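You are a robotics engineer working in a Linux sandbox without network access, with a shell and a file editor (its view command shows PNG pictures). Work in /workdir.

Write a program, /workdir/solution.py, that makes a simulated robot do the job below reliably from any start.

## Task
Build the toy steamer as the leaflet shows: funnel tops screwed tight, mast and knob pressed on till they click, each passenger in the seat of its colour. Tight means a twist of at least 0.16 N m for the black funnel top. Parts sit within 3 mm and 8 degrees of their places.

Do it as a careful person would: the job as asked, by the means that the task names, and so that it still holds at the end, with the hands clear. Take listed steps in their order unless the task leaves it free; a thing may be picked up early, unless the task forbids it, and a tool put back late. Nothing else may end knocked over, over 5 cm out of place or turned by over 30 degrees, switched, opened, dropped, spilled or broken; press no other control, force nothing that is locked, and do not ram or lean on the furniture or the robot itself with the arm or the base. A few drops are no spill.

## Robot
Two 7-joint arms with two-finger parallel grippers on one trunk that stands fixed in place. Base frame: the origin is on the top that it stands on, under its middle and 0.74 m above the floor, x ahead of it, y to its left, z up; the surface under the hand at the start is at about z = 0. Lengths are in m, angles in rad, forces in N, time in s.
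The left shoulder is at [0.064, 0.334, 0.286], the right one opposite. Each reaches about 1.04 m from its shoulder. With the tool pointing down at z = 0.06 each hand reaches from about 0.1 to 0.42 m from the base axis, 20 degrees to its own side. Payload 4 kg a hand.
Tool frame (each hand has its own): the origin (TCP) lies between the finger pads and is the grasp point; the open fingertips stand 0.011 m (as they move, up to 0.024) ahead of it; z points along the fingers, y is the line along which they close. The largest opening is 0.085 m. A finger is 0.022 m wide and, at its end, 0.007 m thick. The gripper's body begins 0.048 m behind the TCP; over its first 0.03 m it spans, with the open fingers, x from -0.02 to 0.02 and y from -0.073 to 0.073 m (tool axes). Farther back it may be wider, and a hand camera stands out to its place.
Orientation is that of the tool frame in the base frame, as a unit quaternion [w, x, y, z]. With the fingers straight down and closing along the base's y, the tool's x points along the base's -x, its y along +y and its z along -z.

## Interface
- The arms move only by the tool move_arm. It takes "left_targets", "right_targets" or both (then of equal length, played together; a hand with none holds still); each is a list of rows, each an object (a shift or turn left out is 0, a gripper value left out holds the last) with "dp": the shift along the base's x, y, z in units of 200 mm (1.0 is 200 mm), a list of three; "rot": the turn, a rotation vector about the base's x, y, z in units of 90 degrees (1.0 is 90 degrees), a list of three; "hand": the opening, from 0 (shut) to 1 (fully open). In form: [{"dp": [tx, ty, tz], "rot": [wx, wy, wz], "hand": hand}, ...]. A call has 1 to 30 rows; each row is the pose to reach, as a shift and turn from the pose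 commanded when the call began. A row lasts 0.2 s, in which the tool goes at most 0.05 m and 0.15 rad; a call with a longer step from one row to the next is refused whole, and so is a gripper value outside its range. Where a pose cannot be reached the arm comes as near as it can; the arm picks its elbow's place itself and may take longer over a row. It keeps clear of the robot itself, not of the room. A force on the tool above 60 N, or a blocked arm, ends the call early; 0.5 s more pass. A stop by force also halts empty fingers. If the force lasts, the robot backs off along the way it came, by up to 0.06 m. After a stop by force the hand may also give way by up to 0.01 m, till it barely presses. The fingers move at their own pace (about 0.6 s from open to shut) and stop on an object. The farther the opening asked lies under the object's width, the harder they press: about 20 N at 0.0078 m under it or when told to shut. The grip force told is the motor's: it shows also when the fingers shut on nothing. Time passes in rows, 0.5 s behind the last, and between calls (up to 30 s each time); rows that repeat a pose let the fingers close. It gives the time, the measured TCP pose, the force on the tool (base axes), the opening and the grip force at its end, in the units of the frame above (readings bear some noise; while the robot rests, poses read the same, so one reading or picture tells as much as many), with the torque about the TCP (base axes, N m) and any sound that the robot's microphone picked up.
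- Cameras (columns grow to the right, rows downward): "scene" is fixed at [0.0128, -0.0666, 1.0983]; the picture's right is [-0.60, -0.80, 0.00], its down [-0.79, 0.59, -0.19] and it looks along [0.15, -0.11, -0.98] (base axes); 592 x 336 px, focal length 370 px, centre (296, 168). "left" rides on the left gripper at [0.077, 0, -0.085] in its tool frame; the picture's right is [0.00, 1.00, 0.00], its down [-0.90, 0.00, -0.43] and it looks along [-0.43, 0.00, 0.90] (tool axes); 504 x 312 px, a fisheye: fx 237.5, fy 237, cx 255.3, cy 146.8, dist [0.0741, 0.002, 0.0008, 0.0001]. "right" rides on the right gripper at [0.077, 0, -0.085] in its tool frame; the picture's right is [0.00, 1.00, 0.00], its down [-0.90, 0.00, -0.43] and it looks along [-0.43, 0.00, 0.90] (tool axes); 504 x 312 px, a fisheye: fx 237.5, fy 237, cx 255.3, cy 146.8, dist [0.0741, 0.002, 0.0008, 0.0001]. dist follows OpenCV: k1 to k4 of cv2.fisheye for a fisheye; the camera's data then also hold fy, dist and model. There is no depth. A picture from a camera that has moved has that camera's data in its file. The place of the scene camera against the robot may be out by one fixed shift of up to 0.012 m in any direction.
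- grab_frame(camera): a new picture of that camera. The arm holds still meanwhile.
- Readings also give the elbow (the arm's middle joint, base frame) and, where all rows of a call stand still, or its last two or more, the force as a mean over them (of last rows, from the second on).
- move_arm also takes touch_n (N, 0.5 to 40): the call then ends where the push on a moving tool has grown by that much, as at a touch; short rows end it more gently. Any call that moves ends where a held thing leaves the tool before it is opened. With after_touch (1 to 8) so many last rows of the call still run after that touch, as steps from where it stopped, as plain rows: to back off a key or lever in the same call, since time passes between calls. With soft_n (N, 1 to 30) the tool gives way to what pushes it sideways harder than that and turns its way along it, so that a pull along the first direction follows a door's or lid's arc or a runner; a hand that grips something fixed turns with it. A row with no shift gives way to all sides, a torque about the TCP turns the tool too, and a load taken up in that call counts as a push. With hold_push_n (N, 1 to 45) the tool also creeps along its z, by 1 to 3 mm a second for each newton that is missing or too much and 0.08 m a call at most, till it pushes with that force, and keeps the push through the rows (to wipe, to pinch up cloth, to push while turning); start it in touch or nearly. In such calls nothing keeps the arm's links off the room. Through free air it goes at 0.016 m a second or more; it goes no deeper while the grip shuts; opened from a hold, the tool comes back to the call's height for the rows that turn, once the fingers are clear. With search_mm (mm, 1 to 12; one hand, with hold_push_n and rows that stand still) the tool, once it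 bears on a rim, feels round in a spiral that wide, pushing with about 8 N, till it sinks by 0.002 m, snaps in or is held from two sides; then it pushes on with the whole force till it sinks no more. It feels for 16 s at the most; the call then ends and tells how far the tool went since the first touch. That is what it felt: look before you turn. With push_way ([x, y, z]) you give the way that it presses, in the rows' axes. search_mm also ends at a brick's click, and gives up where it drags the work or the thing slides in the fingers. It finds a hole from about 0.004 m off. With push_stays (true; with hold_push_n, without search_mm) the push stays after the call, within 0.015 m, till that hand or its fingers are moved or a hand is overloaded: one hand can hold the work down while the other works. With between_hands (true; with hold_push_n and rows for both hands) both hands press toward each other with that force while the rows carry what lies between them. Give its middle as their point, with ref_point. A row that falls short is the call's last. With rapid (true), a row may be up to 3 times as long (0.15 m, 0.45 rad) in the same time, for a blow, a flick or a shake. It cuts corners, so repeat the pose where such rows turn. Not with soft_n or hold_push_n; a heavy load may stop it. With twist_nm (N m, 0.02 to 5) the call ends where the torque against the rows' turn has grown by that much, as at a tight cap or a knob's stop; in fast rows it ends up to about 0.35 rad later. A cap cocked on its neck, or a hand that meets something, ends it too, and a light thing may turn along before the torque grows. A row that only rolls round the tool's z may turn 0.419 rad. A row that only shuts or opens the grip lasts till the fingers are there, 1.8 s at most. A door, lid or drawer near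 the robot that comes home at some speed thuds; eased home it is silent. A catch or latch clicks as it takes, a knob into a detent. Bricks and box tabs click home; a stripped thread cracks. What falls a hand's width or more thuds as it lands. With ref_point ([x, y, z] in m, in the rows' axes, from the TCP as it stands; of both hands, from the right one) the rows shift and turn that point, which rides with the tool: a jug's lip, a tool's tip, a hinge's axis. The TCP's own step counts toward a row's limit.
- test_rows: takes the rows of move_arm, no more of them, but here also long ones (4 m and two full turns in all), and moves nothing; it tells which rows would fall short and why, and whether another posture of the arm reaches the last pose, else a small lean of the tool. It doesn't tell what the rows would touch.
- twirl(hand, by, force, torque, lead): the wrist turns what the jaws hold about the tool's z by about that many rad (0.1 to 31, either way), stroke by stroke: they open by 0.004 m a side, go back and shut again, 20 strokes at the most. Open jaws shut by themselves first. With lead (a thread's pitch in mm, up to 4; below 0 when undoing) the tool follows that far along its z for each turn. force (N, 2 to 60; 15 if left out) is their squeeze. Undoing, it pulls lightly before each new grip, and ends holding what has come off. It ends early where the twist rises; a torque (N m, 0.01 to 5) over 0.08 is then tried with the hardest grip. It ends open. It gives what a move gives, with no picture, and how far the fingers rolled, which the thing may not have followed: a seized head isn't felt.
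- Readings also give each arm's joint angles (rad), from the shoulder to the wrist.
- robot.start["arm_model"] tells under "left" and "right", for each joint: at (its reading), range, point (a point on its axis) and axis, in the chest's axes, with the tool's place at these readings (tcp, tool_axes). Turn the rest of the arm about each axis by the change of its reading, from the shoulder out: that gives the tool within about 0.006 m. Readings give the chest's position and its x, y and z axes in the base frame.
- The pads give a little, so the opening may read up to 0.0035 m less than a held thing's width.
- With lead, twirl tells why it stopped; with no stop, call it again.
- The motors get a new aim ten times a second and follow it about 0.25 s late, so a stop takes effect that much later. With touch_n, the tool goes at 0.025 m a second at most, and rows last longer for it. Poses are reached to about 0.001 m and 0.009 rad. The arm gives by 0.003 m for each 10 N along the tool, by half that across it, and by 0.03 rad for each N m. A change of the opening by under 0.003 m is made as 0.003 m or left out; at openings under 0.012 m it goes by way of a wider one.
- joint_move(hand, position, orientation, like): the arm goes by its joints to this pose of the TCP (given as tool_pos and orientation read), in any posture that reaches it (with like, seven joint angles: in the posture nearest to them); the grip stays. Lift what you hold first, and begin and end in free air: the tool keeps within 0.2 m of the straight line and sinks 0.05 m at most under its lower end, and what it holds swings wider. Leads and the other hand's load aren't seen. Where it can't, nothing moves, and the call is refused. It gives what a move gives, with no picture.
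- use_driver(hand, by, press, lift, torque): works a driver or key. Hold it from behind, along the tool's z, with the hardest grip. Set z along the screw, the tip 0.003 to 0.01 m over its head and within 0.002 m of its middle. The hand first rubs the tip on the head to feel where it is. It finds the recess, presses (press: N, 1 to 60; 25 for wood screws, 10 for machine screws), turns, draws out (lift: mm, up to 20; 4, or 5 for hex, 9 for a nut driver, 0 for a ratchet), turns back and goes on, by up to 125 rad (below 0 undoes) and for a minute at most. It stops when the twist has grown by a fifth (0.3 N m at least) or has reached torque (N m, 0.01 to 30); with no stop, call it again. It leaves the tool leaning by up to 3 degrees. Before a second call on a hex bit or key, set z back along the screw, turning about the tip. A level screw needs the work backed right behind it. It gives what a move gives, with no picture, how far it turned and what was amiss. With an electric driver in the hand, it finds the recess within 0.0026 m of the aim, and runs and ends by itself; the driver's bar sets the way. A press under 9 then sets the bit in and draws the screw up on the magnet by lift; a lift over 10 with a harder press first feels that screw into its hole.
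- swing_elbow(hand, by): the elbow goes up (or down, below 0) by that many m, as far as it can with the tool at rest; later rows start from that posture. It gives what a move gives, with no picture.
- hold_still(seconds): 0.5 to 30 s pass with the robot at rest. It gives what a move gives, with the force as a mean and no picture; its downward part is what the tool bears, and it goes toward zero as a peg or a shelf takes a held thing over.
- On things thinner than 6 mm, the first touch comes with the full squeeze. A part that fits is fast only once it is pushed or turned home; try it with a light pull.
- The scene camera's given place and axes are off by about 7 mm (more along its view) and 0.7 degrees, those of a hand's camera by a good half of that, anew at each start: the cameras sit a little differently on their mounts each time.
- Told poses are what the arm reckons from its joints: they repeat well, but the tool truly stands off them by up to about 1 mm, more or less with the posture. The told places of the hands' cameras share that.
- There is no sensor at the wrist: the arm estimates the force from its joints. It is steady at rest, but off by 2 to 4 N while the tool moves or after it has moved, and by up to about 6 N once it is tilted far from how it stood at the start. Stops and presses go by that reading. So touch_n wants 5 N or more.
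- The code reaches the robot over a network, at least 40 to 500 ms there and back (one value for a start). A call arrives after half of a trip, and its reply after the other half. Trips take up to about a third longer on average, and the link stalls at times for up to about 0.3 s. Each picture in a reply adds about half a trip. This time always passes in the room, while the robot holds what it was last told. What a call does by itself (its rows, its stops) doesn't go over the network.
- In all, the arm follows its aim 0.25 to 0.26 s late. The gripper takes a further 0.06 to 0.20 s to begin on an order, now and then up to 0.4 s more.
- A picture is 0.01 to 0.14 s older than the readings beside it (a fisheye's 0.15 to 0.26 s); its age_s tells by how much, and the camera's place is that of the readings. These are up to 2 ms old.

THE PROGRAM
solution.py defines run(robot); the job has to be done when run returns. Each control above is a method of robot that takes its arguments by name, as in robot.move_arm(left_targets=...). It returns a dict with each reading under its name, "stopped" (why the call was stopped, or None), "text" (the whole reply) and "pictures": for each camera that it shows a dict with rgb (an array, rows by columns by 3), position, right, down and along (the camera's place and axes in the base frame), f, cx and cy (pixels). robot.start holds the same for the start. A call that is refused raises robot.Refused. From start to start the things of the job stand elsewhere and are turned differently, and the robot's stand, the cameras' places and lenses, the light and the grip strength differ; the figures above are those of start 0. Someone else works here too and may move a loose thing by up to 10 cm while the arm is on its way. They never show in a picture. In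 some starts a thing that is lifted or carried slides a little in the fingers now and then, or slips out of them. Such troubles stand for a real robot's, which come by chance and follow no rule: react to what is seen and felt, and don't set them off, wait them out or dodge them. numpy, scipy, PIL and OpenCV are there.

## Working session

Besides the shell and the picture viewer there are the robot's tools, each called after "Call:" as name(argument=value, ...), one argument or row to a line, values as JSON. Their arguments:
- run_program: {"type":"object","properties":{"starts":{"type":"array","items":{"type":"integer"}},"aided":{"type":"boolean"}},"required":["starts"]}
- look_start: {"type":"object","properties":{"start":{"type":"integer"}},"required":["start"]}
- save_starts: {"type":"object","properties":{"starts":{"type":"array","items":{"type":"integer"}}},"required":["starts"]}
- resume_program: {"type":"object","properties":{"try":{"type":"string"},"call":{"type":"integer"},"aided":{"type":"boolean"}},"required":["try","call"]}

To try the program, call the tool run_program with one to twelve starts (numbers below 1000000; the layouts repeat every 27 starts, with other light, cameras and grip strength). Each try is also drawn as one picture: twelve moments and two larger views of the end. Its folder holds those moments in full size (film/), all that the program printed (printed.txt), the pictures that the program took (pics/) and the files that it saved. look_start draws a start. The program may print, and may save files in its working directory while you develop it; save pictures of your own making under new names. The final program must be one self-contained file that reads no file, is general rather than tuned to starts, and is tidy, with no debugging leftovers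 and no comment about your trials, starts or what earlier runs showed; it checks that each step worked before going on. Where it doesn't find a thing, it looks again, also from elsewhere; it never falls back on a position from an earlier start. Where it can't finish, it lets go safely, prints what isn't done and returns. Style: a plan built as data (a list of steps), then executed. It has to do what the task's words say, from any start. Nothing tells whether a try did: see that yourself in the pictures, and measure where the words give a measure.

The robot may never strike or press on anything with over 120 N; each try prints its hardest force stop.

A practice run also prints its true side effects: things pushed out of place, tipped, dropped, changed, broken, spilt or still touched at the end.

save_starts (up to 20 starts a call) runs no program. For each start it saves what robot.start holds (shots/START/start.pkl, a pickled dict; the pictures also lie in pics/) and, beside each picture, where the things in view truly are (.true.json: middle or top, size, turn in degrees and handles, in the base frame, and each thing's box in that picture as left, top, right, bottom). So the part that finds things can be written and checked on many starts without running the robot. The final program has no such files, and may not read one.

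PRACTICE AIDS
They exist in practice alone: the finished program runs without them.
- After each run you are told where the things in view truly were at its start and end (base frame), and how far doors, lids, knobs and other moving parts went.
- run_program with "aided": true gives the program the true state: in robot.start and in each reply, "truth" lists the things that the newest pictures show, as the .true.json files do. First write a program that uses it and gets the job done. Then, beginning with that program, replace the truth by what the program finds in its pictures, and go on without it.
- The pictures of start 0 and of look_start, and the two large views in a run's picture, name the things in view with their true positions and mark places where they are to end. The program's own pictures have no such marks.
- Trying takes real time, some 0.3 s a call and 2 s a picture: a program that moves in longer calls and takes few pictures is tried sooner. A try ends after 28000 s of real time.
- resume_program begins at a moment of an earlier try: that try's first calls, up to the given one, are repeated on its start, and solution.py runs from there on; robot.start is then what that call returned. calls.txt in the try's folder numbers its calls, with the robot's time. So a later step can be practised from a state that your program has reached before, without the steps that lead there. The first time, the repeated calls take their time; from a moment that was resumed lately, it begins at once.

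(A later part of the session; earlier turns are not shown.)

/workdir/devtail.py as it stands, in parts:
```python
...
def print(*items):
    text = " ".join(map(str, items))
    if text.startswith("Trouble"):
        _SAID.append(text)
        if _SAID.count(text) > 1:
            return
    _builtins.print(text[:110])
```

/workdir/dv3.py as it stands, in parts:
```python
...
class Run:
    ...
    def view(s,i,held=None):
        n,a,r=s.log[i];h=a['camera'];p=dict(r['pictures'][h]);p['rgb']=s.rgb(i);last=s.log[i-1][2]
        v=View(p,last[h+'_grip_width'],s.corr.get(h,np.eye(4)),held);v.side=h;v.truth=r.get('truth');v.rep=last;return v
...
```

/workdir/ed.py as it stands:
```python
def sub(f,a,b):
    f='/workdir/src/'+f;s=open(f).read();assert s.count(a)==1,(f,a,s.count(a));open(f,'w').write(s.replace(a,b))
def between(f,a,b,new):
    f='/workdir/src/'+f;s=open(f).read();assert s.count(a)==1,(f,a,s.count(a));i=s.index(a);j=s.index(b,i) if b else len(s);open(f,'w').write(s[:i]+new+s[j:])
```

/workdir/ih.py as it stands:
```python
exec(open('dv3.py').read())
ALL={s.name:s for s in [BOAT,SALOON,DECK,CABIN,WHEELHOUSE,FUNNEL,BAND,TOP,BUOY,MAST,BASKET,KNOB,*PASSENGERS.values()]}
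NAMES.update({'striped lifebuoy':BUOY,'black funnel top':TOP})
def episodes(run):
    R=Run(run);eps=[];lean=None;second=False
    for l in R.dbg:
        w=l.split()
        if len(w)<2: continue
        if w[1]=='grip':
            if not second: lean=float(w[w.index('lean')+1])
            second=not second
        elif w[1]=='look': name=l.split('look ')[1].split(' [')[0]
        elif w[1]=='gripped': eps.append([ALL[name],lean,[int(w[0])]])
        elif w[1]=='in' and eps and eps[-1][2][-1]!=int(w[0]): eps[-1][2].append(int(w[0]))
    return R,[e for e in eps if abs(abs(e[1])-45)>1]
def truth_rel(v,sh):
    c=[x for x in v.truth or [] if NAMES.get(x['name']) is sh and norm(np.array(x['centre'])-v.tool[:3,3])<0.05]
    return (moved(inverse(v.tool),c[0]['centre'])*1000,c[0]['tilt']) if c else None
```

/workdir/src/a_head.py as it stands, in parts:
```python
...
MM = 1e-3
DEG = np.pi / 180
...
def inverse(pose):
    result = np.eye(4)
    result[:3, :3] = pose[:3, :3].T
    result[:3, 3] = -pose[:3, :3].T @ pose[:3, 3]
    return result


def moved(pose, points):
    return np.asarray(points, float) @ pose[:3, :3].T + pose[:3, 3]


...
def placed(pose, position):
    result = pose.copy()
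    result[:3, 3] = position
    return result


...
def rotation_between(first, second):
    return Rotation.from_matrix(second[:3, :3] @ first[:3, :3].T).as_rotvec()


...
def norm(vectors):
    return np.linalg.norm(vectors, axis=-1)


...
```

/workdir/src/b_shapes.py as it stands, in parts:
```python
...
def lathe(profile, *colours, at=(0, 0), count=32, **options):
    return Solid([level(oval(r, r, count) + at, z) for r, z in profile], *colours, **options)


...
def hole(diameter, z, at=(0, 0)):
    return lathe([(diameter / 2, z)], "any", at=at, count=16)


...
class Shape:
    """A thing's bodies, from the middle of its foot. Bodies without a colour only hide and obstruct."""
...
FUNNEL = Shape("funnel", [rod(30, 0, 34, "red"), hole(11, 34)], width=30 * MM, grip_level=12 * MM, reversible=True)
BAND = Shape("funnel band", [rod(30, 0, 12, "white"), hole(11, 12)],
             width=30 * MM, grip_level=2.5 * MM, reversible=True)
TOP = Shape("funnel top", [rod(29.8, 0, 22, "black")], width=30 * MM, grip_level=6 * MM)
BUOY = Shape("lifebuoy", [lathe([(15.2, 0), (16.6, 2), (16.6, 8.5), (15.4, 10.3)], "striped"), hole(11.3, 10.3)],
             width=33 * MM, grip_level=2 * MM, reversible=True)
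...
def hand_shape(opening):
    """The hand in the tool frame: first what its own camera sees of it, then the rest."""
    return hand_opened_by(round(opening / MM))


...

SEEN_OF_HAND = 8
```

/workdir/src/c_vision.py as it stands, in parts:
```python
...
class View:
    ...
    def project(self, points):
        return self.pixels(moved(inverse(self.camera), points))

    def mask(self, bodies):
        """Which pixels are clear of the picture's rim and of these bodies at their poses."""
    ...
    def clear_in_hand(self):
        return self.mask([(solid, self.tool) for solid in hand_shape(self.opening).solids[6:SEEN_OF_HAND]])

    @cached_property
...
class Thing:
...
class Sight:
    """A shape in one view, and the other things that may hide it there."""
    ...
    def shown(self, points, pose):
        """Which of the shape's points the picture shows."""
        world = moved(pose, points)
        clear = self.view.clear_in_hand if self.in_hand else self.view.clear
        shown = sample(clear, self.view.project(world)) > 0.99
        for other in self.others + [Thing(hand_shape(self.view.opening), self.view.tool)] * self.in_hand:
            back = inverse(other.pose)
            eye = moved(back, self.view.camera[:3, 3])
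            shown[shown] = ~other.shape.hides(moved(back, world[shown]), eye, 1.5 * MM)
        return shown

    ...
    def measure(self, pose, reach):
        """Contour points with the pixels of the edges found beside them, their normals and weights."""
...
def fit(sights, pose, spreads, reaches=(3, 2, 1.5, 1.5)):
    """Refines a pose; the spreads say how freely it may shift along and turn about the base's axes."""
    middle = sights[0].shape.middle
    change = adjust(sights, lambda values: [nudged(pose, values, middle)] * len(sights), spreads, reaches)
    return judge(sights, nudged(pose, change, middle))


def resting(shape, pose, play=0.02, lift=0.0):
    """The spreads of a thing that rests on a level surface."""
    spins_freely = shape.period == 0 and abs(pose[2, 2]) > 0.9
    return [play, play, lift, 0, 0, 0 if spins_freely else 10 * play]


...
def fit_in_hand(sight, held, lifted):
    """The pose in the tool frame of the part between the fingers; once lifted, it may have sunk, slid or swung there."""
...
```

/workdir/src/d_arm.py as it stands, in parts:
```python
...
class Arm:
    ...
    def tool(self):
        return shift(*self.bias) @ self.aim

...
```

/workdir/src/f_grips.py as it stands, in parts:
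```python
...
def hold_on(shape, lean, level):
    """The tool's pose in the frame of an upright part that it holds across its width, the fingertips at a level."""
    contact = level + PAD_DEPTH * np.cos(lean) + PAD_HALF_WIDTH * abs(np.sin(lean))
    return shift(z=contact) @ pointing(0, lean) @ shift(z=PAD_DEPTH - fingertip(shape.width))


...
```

```bash
cd /workdir && python - <<'E'
from ed import *
sub('c_vision.py','''self.others + [Thing(hand_shape(self.view.opening), self.view.tool)] * self.in_hand:''','''self.others + [self.view.fingers] * self.in_hand:''')
sub('c_vision.py','''        return self.mask([(solid, self.tool) for solid in hand_shape(self.opening).solids[6:SEEN_OF_HAND]])
''','''        return self.mask([(solid, self.tool) for solid in hand_shape(self.opening).solids[FINGER_SOLIDS:SEEN_OF_HAND]])

    @cached_property
    def fingers(self):
        return Thing(Shape("fingers", hand_shape(self.opening).solids[:FINGER_SOLIDS]), self.tool)
''')
sub('b_shapes.py','SEEN_OF_HAND = 8','FINGER_SOLIDS, SEEN_OF_HAND = 6, 8')
E
(python t18.py 016_start25 016_start1 > o1.txt & python t18.py 016_start3 016_start8 > o2.txt; wait); cut -c1-200 o1.txt o2.txt
```

```text
016_start25 196 cabin -5.0 H1 [ 0.13 -0.2   0.49] [0.75 e0.76 c0.87] H2 [-0.25 -0.02  1.01] -5.9 [0.76 e0.84 c0.92] truth [0.23 0.35 0.62] 0
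016_start25 200 cabin -5.0 H1 [ 0.12 -0.2   0.44] [0.75 e0.83 c0.86] H2 [-5.69  0.05 -2.98] 21.3 [0.64 e0.98 c0.81] truth [ 0.29 -0.64  0.04] 0
016_start25 323 funnel -0.01 H1 [-0.03 -0.   -0.14] [0.58 e0.75 c1.00] H2 [-1.09 -0.08 -1.21] 0.9 [0.58 e0.85 c1.00] truth [ 0.19  0.25 -0.44] 0
016_start25 355 funnel band 5.0 H1 [-0.03  0.05 -0.07] [0.62 e0.74 c1.00] H2 [-0.68  0.03 -0.66] -2.6 [0.62 e0.87 c1.00] truth [-0.65 -1.04  0.48] 1
016_start25 405 funnel band 5.0 H1 [-0.03 -0.11 -0.26] [0.62 e0.75 c1.00] H2 [-1.07 -0.12 -1.18] -2.4 [0.62 e0.85 c1.00] truth [-1.87  0.3  -0.28] 0
016_start25 429 funnel band -0.0 H1 [-0.02  0.03 -0.2 ] [0.62 e0.65 c1.00] H2 [-0.85  0.05 -0.95] -2.7 [0.62 e0.76 c1.00] truth [-1.15  0.05  0.37] 0
016_start25 433 funnel band -0.0 H1 [-0.03  0.   -0.16] [0.62 e0.73 c1.00] H2 [-1.1  -0.04 -1.33] -2.3 [0.62 e0.83 c1.00] truth [-0.49  0.36  0.06] 2
016_start25 457 funnel top -0.0 H1 [-0.03 -0.08 -0.24] [0.51 e0.62 c0.99] H2 [-1.6  -0.09 -2.06] 1.8 [0.51 e0.83 c0.99] truth [nan nan nan] None
016_start25 461 funnel top -0.0 H1 [-0.02 -0.12 -0.27] [0.51 e0.69 c0.98] H2 [-1.54 -0.09 -2.03] 1.7 [0.51 e0.82 c0.98] truth [nan nan nan] None
016_start25 487 funnel top -0.0 H1 [-0.04 -0.08  3.17] [0.53 e0.79 c1.00] H2 [-0.4  -0.22  2.51] 2.9 [0.50 e0.87 c1.00] truth [nan nan nan] 1
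016_start25 491 funnel top -0.0 H1 [-0.03 -0.27  3.16] [0.50 e0.80 c1.00] H2 [-0.32 -0.23  2.57] 3.0 [0.50 e0.86 c1.00] truth [nan nan nan] 1
016_start1 248 funnel 10.0 H1 [-0.05  0.17  0.05] [0.58 e0.73 c0.97] H2 [-2.08 -0.04 -1.38] -1.0 [0.59 e0.86 c0.97] truth [-0.2   0.15 -0.11] 0
016_start1 252 funnel 10.0 H1 [-0.04  0.15  0.89] [0.58 e0.68 c0.97] H2 [-1.93 -0.01 -1.2 ] -1.1 [0.59 e0.85 c0.97] truth [-0.36  0.12 -0.07] 0
016_start1 315 funnel band 5.0 H1 [-0.04 -0.25  0.03] [0.62 e0.74 c0.92] H2 [-1.39 -0.29 -1.3 ] -1.9 [0.62 e0.91 c0.91] truth [-0.12  0.32 -0.07] 1
016_start1 319 funnel band 5.0 H1 [-0.04 -0.12  0.33] [0.62 e0.75 c0.91] H2 [-1.14 -0.25 -1.  ] -2.2 [0.62 e0.92 c0.90] truth [ 0.29 -0.04 -0.38] 1
016_start1 343 funnel band -0.0 H1 [-0.04 -0.1  -5.39] [0.64 e0.77 c1.00] H2 [-1.   -0.14 -6.46] -2.8 [0.65 e0.84 c1.00] truth [-0.15 -0.71 -5.06] 2
016_start1 347 funnel band -0.0 H1 [-0.04 -0.09 -5.58] [0.64 e0.74 c0.96] H2 [-0.92 -0.12 -6.41] -2.7 [0.65 e0.86 c0.97] truth [ 0.69 -0.56 -5.56] 2
016_start1 371 funnel top -0.0 H1 [-0.03  0.13 -1.38] [0.54 e0.59 c1.00] H2 [7.74 0.44 9.23] 38.3 [0.88 e0.84 c1.00] truth [nan nan nan] None
lifeboat 8 med [-0.16  0.93  0.29  0.36  0.54  0.  ] mad [0.3  0.03 0.27 0.53 0.21 0.01]
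saloon 4 med [-0.16  0.98  0.01 -0.16  0.04  0.  ] mad [0.35 0.   0.   0.35 0.15 0.  ]
upper deck 4 med [-0.1   0.9  -0.02 -0.12  0.05  0.02] mad [0.2  0.02 0.27 0.26 0.05 0.  ]
cabin 4 med [ 0.63  0.87 -0.51  0.9  -5.27  0.08] mad [0.24 0.06 0.23 0.14 0.45 0.05]
wheelhouse 4 med [ 0.09  0.86  0.19  0.33  0.18 -0.  ] mad [0.2  0.13 0.36 0.6  0.18 0.01]
funnel 8 med [-0.01  0.78 -1.06 -1.2   0.24  0.07] mad [0.22 0.08 0.72 0.21 1.09 0.06]
funnel band 10 med [-0.18  0.75 -1.04 -1.24 -2.35  0.11] mad [0.25 0.02 0.23 0.43 0.38 0.05]
funnel top 5 med [-0.24  0.69 -0.4   2.51  2.9   0.14] mad [1.71 0.14 1.7  6.81 1.65 0.1 ]
lifebuoy 2 med [ 0.05  0.76 -2.95 -2.32  1.81  0.05] mad [0.08 0.03 0.59 0.69 0.69 0.03]
016_start3 264 funnel 5.0 H1 [-0.04  0.13 -0.12] [0.58 e0.61 c0.96] H2 [-2.75 -0.25 -2.31] -1.2 [0.58 e0.82 c0.96] truth [0.29 0.45 0.24] 0
016_start3 268 funnel 5.0 H1 [-0.04  0.1  -0.1 ] [0.58 e0.65 c0.95] H2 [-1.74 -0.02 -1.54] 0.8 [0.59 e0.82 c0.95] truth [-0.51 -0.32 -0.33] 1
016_start3 316 funnel 5.0 H1 [-0.04  0.01 -0.91] [0.52 e0.73 c0.96] H2 [-2.07 -0.21 -2.6 ] -1.0 [0.51 e0.83 c0.96] truth [ 0.32 -0.77 -0.43] 0
016_start3 371 funnel band -0.0 H1 [-0.03 -0.3  -0.01] [0.62 e0.68 c0.90] H2 [-1.   -0.24 -0.8 ] -2.4 [0.62 e0.82 c0.89] truth [ 1.18 -0.41  0.37] 0
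016_start3 375 funnel band -0.0 H1 [-0.03 -0.21 -0.04] [0.62 e0.71 c0.88] H2 [-1.   -0.12 -0.82] -2.6 [0.62 e0.85 c0.89] truth [ 0.83 -0.13  0.51] 0
016_start3 400 funnel band -0.0 H1 [-0.03 -0.33  0.06] [0.62 e0.73 c0.94] H2 [-0.54 -0.39 -0.19] -2.4 [0.62 e0.85 c0.93] truth [ 0.65 -0.26 -0.33] 0
016_start3 404 funnel band -0.0 H1 [ 0.02 -0.13 -0.06] [0.62 e0.74 c0.88] H2 [-1.02 -0.21 -0.85] -2.1 [0.62 e0.87 c0.87] truth [ 0.69 -0.36 -0.5 ] 3
016_start3 450 funnel band -0.0 H1 [-0.01 -0.31 -0.3 ] [0.66 e0.60 c0.94] H2 [-1.36 -0.29 -1.3 ] -2.3 [0.66 e0.81 c0.95] truth [ 0.22 -0.52 -0.61] 0
016_start3 454 funnel band -0.0 H1 [-0.06 -0.25 -0.26] [0.66 e0.65 c0.95] H2 [-1.18 -0.25 -1.15] -2.2 [0.66 e0.82 c0.95] truth [ 0.16 -0.66  0.26] 2
016_start3 478 funnel top -0.0 H1 [-0.03 -0.1  -1.02] [0.50 e0.70 c1.00] H2 [ 3.49 -0.18 -2.82] 27.6 [0.85 e0.83 c1.00] truth [nan nan nan] None
016_start3 510 funnel top -0.0 H1 [-0.04 -0.09 -1.26] [0.54 e0.68 c1.00] H2 [-1.45 -0.1  -2.57] -1.4 [0.54 e0.84 c1.00] truth [nan nan nan] None
016_start3 514 funnel top -0.0 H1 [-0.03 -0.07 -1.29] [0.54 e0.69 c1.00] H2 [ 3.51 -0.14 -3.23] 27.4 [0.87 e0.82 c1.00] truth [nan nan nan] None
016_start8 171 upper deck -0.0 H1 [-0.17  0.04 -1.18] [0.88 e0.82 c0.91] H2 [-0.72  0.03 -1.29] 0.4 [0.88 e0.94 c0.91] truth [-0.41 -0.88  0.33] 0
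016_start8 175 upper deck -0.0 H1 [-0.25 -0.02 -1.07] [0.88 e0.81 c0.90] H2 [-0.69 -0.01 -1.34] 0.3 [0.88 e0.92 c0.90] truth [ 0.2  -0.58  0.09] 1
016_start8 254 funnel 20.0 H1 [-0.04 -0.79  0.38] [0.58 e0.66 c0.99] H2 [-3.66 -0.4  -1.99] -1.0 [0.57 e0.96 c1.00] truth [1.09 0.21 0.67] 0
016_start8 258 funnel 20.0 H1 [-0.06 -0.67  0.41] [0.58 e0.60 c0.98] H2 [-3.63 -0.39 -1.92] -0.9 [0.57 e0.97 c0.99] truth [1.68 0.99 0.91] 1
016_start8 293 funnel 30.0 H1 [-0.05  0.13 -0.34] [0.65 e0.96 c0.72] H2 [-1.42  0.13 -0.92] -0.5 [0.65 e0.99 c0.76] truth [-1.6   1.12  0.38] 0
016_start8 297 funnel 30.0 H1 [-0.05  0.15 -0.33] [0.65 e0.93 c0.71] H2 [-1.84  0.09 -1.08] -0.5 [0.65 e1.00 c0.74] truth [-1.13  1.28  0.58] 0
016_start8 320 funnel band 5.0 H1 [-0.03  0.07 -0.08] [0.62 e0.73 c0.99] H2 [-1.17  0.13 -0.88] -1.9 [0.64 e0.92 c0.99] truth [-0.95 -0.2   0.31] 0
016_start8 324 funnel band 5.0 H1 [-0.05  0.1  -0.13] [0.62 e0.71 c0.98] H2 [-0.93  0.13 -0.66] -2.2 [0.62 e0.91 c0.98] truth [-1.1  -0.36 -0.4 ] 1
016_start8 370 funnel band 5.0 H1 [-0.03 -0.01 -0.05] [0.62 e0.74 c0.99] H2 [-1.52 -0.01 -1.22] -2.0 [0.64 e0.87 c0.99] truth [-1.54  0.07  0.15] 0
016_start8 374 funnel band 5.0 H1 [-0.03 -0.04 -0.08] [0.62 e0.71 c0.99] H2 [-1.13  0.   -0.75] -2.8 [0.62 e0.89 c0.99] truth [-0.55  0.54 -0.16] 0
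016_start8 402 funnel band -0.0 H1 [-0.06 -0.05 -0.27] [0.62 e0.74 c1.00] H2 [-1.25 -0.09 -1.38] -2.7 [0.64 e0.84 c1.00] truth [-0.72 -0.1  -0.06] 2
016_start8 426 funnel top -0.0 H1 [-0.01 -0.66 -0.62] [0.56 e0.61 c1.00] H2 [ 7.64 -0.58  8.96] 35.2 [0.84 e0.76 c0.99] truth [nan nan nan] None
016_start8 430 funnel top -0.0 H1 [-0.01 -0.63 -0.6 ] [0.53 e0.54 c0.99] H2 [-2.05 -0.43 -2.72] 1.9 [0.53 e0.81 c0.99] truth [nan nan nan] None
016_start8 493 funnel top ref bad [0.86 e0.22 c0.86]
016_start8 513 funnel top ref bad [0.54 e0.48 c1.00]
lifeboat 8 med [ 0.06  0.93  0.32  0.49  0.56 -0.  ] mad [0.1  0.02 0.27 0.45 0.26 0.01]
saloon 4 med [-0.96  0.98 -0.22 -1.01  0.19  0.  ] mad [0.51 0.01 0.09 0.5  0.14 0.  ]
upper deck 4 med [-0.57  0.88 -0.25 -0.67  0.32  0.06] mad [0.78 0.1  0.68 0.94 0.07 0.09]
cabin 4 med [ 0.12  0.89 -0.88 -1.04 -0.59  0.04] mad [0.79 0.03 1.4  1.75 3.5  0.04]
wheelhouse 4 med [0.11 0.88 0.06 0.64 0.4  0.  ] mad [0.16 0.1  0.22 0.61 0.24 0.01]
funnel 10 med [-0.12  0.74 -1.79 -1.73 -0.49  0.1 ] mad [0.32 0.21 0.56 0.92 0.64 0.1 ]
funnel band 12 med [-0.08  0.71 -1.15 -0.87 -2.33  0.14] mad [0.09 0.03 0.23 0.37 0.33 0.05]
funnel top 6 med [-1.06  0.69  1.29 -2.64 14.66  0.14] mad [ 0.32  0.04  3.72  0.56 19.25  0.03]
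lifebuoy 2 med [ 0.13  0.76 -3.5  -2.95  4.19  0.04] mad [0.11 0.05 0.38 0.32 0.07 0.03]
```

```bash
cd /workdir && cat > t19.py <<'E'
exec(open('ih.py').read())
which=ALL[sys.argv[1]];data=[]
for run in sys.argv[2:]:
    R,eps=episodes(run)
    for sh,lean,ids in eps:
        if sh is not which: continue
        held=Thing(sh,inverse(hold_on(sh,lean*DEG,sh.grip_level)))
        for i in ids[:2]:
            v=R.view(i);p=fit_in_hand(Sight(v,sh,[],True),held,i!=ids[0])
            if p is not None and norm((p-held.pose)[:3,3])<2.5*MM and norm(rotation_between(p,held.pose))<0.02: data.append((v,v.tool@placed(held.pose,held.pose[:3,3]),True))
        j=max(k for k in R.frames if k<ids[0]);v=R.view(j);pose=R.view(ids[0]).tool@held.pose;data.append((v,pose,False))
def mk(p):
    if which is BUOY:
        r,rt,h,z0,d,zd=p;return Shape('c',[lathe([(rt,z0),(r-.5,z0+2),(r,(h+z0)/2),(r-.5,h-2),(rt,h)],'striped'),hole(d,zd)])
    r0,r1,h,z0,d=p
    return Shape('c',[lathe([(r0,z0),(r1,h)],which.solids[0].colour)]+([hole(d,h)]))
def cost(p,show=False):
    sh=mk(p);tot=[];out=[]
    for v,pose,ih in data:
        s=Sight(v,sh,[],ih);m=fit([s],pose,resting(sh,pose,0.002),(2,1.5));P,px,n,w=s.measure(m.thing.pose,2)
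        e=((v.project(moved(m.thing.pose,P))-px)*n).sum(1);tot.append((w*np.log1p((e/.5)**2)).sum()/w.sum())
        if show:
            f=fit([s],m.thing.pose,resting(sh,pose,0.005,0.005),(2,1.5,1.5));out.append([ih,m.on_edges,(f.thing.position-m.thing.position)[2]*1000])
    if show:
        o=np.array(out);print('hand',o[o[:,0]==1,1:].mean(0),o[o[:,0]==1,1:].std(0),'tray',o[o[:,0]==0,1:].mean(0),len(o))
    return np.mean(tot)
p=np.array({FUNNEL:[15,15,34,0,11],BAND:[15,15,12,0,11],TOP:[14.9,14.9,22,0,23],BUOY:[16.6,15,10.3,0,11.3,8]}[which],float);best=cost(p,True);print(best)
for st in (.4,.2):
    for k in range(len(p)):
        for d in (st,-st):
            while True:
                q=p.copy();q[k]+=d;c=cost(q)
                if c<best-2e-3: best,p=c,q
                else: break
print(which.name,p,best);cost(p,True)
E
R="016_start25 016_start1 016_start3 016_start8"; (python t19.py funnel $R; python t19.py "funnel top" $R) > o1.txt & (python t19.py "funnel band" $R; python t19.py lifebuoy $R) > o2.txt; wait; cat o1.txt o2.txt; for s in 1 8; do sed -n '/===== funnel top/,$p' runs/016_start$s/dbg.txt | grep -v " cross \| hull \|free spot" | cut -c1-140| sed 's/the force on the tool changed.*/TOUCH/' | tail -n +1 | head -50; done
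```

```text
hand [ 0.82 -0.96] [0.09 0.73] tray [ 0.9 -1.6] 25
0.7107647952847819
funnel [14.6 14.6 34.   0.  11.4] 0.5297989839431904
hand [ 0.88 -0.09] [0.06 0.5 ] tray [0.93 0.05] 25
hand [ 0.55 -2.41] [0.07 0.41] tray [ 0.66 -2.69] 14
0.9807083662996023
funnel top [14.3 14.3 22.  -0.4 22.4] 0.48153253340953317
hand [ 0.66 -0.11] [0.08 0.35] tray [0.78 0.02] 14
hand [ 0.8  -1.24] [0.16 1.14] tray [ 0.94 -0.63] 26
0.5513185591039751
funnel band [14.6 15.  11.6 -0.2 11. ] 0.4223902301528375
hand [0.85 0.18] [0.17 0.5 ] tray [0.96 0.29] 26
hand [0.64 0.29] [0.05 0.59] tray [0.67 0.31] 6
0.7441321284879344
lifebuoy [17.  15.  10.3  0.  11.3  8. ] 0.4176308449902895
hand [0.9  0.16] [0.02 0.47] tray [ 0.85 -0.07] 6
 353 ===== funnel top (12, 0)
 353 grip right [ 379.25 -495.     35.2 ] yaw -15.00 lean -0.00 open 54.00 cost 0.00
 353 grip right [ 312.84 -176.53  154.2 ] yaw 27.28 lean -0.00 open 54.00 cost 0.00
 359 look funnel top [-0.7  -0.83  0.  ] [1.00 e0.80 c1.00]
 363 look funnel top [-0.12 -0.12  0.  ] [1.00 e0.57 c1.00]
 366 shut 29.60 [ 0.09 -0.18  0.15]
 367 gripped [ 0.8  -0.17 -0.01] [1.00 e0.61 c1.00]
 371 in hand [-0.02  0.17 -0.86] [ 0.  0. -0.] [1.00 e0.52 c1.00]
 371 in hand [7.72 0.2  9.23] [ 0.   34.49 -0.  ] [1.00 e0.79 c1.00]
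 371 TROUBLE the funnel top cannot be mounted as it is held
 408 ===== funnel top (12, 0)
 408 grip right [ 378.18 -494.5    35.2 ] yaw -15.00 lean -0.00 open 54.00 cost 0.00
 408 grip right [ 307.43 -177.48  154.2 ] yaw 31.52 lean -0.00 open 54.00 cost 0.00
 414 look funnel top [ 0.06 -0.7   0.  ] [1.00 e0.83 c1.00]
 418 look funnel top [-0.59 -0.    0.  ] [1.00 e0.65 c1.00]
 421 shut 29.60 [ 0.12 -0.11  0.29]
 422 gripped [ 1.   -0.4  -0.01] [1.00 e0.65 c1.00]
 426 in hand [-0.03 -0.22 -0.66] [ 0. -0. -0.] [1.00 e0.62 c1.00]
 426 in hand [-1.58 -0.11 -2.22] [ 0.    1.56 -0.  ] [1.00 e0.76 c1.00]
 426 line up [0.68 1.1  1.95] [ 0.81 -1.33  0.02] [-0.02  0.16  0.2 ]
 430 in hand [-0.02  0.02  0.05] [0.   0.01 0.  ] [1.00 e0.74 c0.99]
 430 in hand [-0.21  0.04 -0.19] [0.   0.35 0.  ] [1.00 e0.74 c0.99]
 430 line up [-0.1  -0.05  0.02] [ 0.01 -0.01 -0.02] [ 0.1  -0.04 -0.25]
 432   >> move_arm None stopped in row 4 (right hand): TOUCH
 432 lowered 10.04 [-0.3  -0.49 -0.  ]
 433 twirl None 14.17 6 [ 306.68 -178.2   160.25] [-0.11, 0.06, 0.05]
 435 twirl None 6.28 3 [ 306.18 -177.3   155.65] [0.03, -0.11, 0.0]
 437   >> twirl None the twist at the wrist rose to the torque asked for
 437 twirl the twist at the wrist rose to the torque asked for 1.24 4 [ 305.98 -177.7   158.45] [0.05, 0.04, 0.0]
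 439   >> twirl None the twist at the wrist rose to the torque asked for
 439 twirl the twist at the wrist rose to the torque asked for 3.02 4 [ 306.88 -177.1   158.45] [0.04, 0.19, 0.0]
 442 standing [-0.02  0.03 -1.73] [0.74 e0.79 c0.97]
 442 ===== funnel top (-48, 0)
 442 grip right [ 451.65 -494.88   35.2 ] yaw -45.00 lean -0.00 open 54.00 cost 0.01
 442 grip right [ 305.62 -118.22  154.2 ] yaw 46.34 lean -0.00 open 54.00 cost 0.01
 446 look funnel top [0.33 0.32 0.  ] [1.00 e0.86 c1.00]
 450 follow funnel top [-2.9 -1.8  0. ] [1.00 e0.12 c0.00]
 450 TROUBLE the funnel top was not where it had been
 451 hunt [ 0.45 -0.49  0.  ] ['funnel top']
 459 seen funnel top [ 467.22 -435.69   27.  ] -1.00 [1.00 e0.94 c1.00] True
 459 grip right [ 451.49 -444.77   34.16] yaw -150.00 lean 45.00 open 54.00 cost 5.49
 459 grip right [427.3  -91.78  33.06] yaw 113.68 lean -45.00 open 54.00 cost 5.49
 463 look funnel top [-0.74  0.47  0.  ] [1.00 e0.83 c1.00]
 467 look funnel top [1.14 1.01 0.  ] [1.00 e0.76 c0.99]
 470 shut 29.60 [-0.1   0.25 -0.01]
 471 gripped [ 0.3  -0.52  0.01] [1.00 e0.59 c1.00]
 474 REFUSED joint_move it found no way there; nothing moved
 480 grip left [417.49 -56.42  32.16] yaw -51.81 lean -43.04 open 54.00 cost 6.28
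 480 grip left [ 424.29 -117.5    29.16] yaw 76.34 lean 45.00 open 54.00 cost 6.28
 485 look funnel top [-3.39  0.06  0.  ] [1.00 e0.67 c0.99]
 489 look funnel top [-0.27  0.44  0.  ] [1.00 e0.62 c0.99]
 492 shut 29.60 [-0.2  -0.02  0.01]
 493 gripped [ 0.64 -0.28 -0.01] [1.00 e0.48 c1.00]
 495 REFUSED joint_move it found no way there; nothing moved
 498   >> move_arm None stopped in row 11 (left hand): TOUCH
 500 grip left [ 420.   -135.15   30.2 ] yaw -43.66 lean -0.00 open 54.00 cost 0.00
 500 grip left [ 305.62 -118.22  154.2 ] yaw -58.66 lean -0.00 open 54.00 cost 0.00
 505 look funnel top [-0.7  -0.52  0.  ] [1.00 e0.92 c0.99]
 509 look funnel top [-0.34  0.1   0.  ] [1.00 e0.72 c1.00]
 512 shut 29.90 [0.54 0.17 0.06]
```

```bash
cd /workdir && wc -l src/* && cat build.sh
```

```text
   75 src/a_head.py
  305 src/b_shapes.py
  423 src/c_vision.py
  186 src/d_arm.py
  169 src/e_scene.py
   76 src/f_grips.py
  374 src/g_builder.py
   65 src/h_plan.py
 1673 total
#!/bin/bash
# build.sh dev|final
cd /workdir
if [ "$1" = final ]; then cat src/*.py | grep -v '#DBG' > solution.py; else cat src/*.py devtail.py > solution.py; fi
python -c "import ast;ast.parse(open('solution.py').read())" && wc -l solution.py
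```

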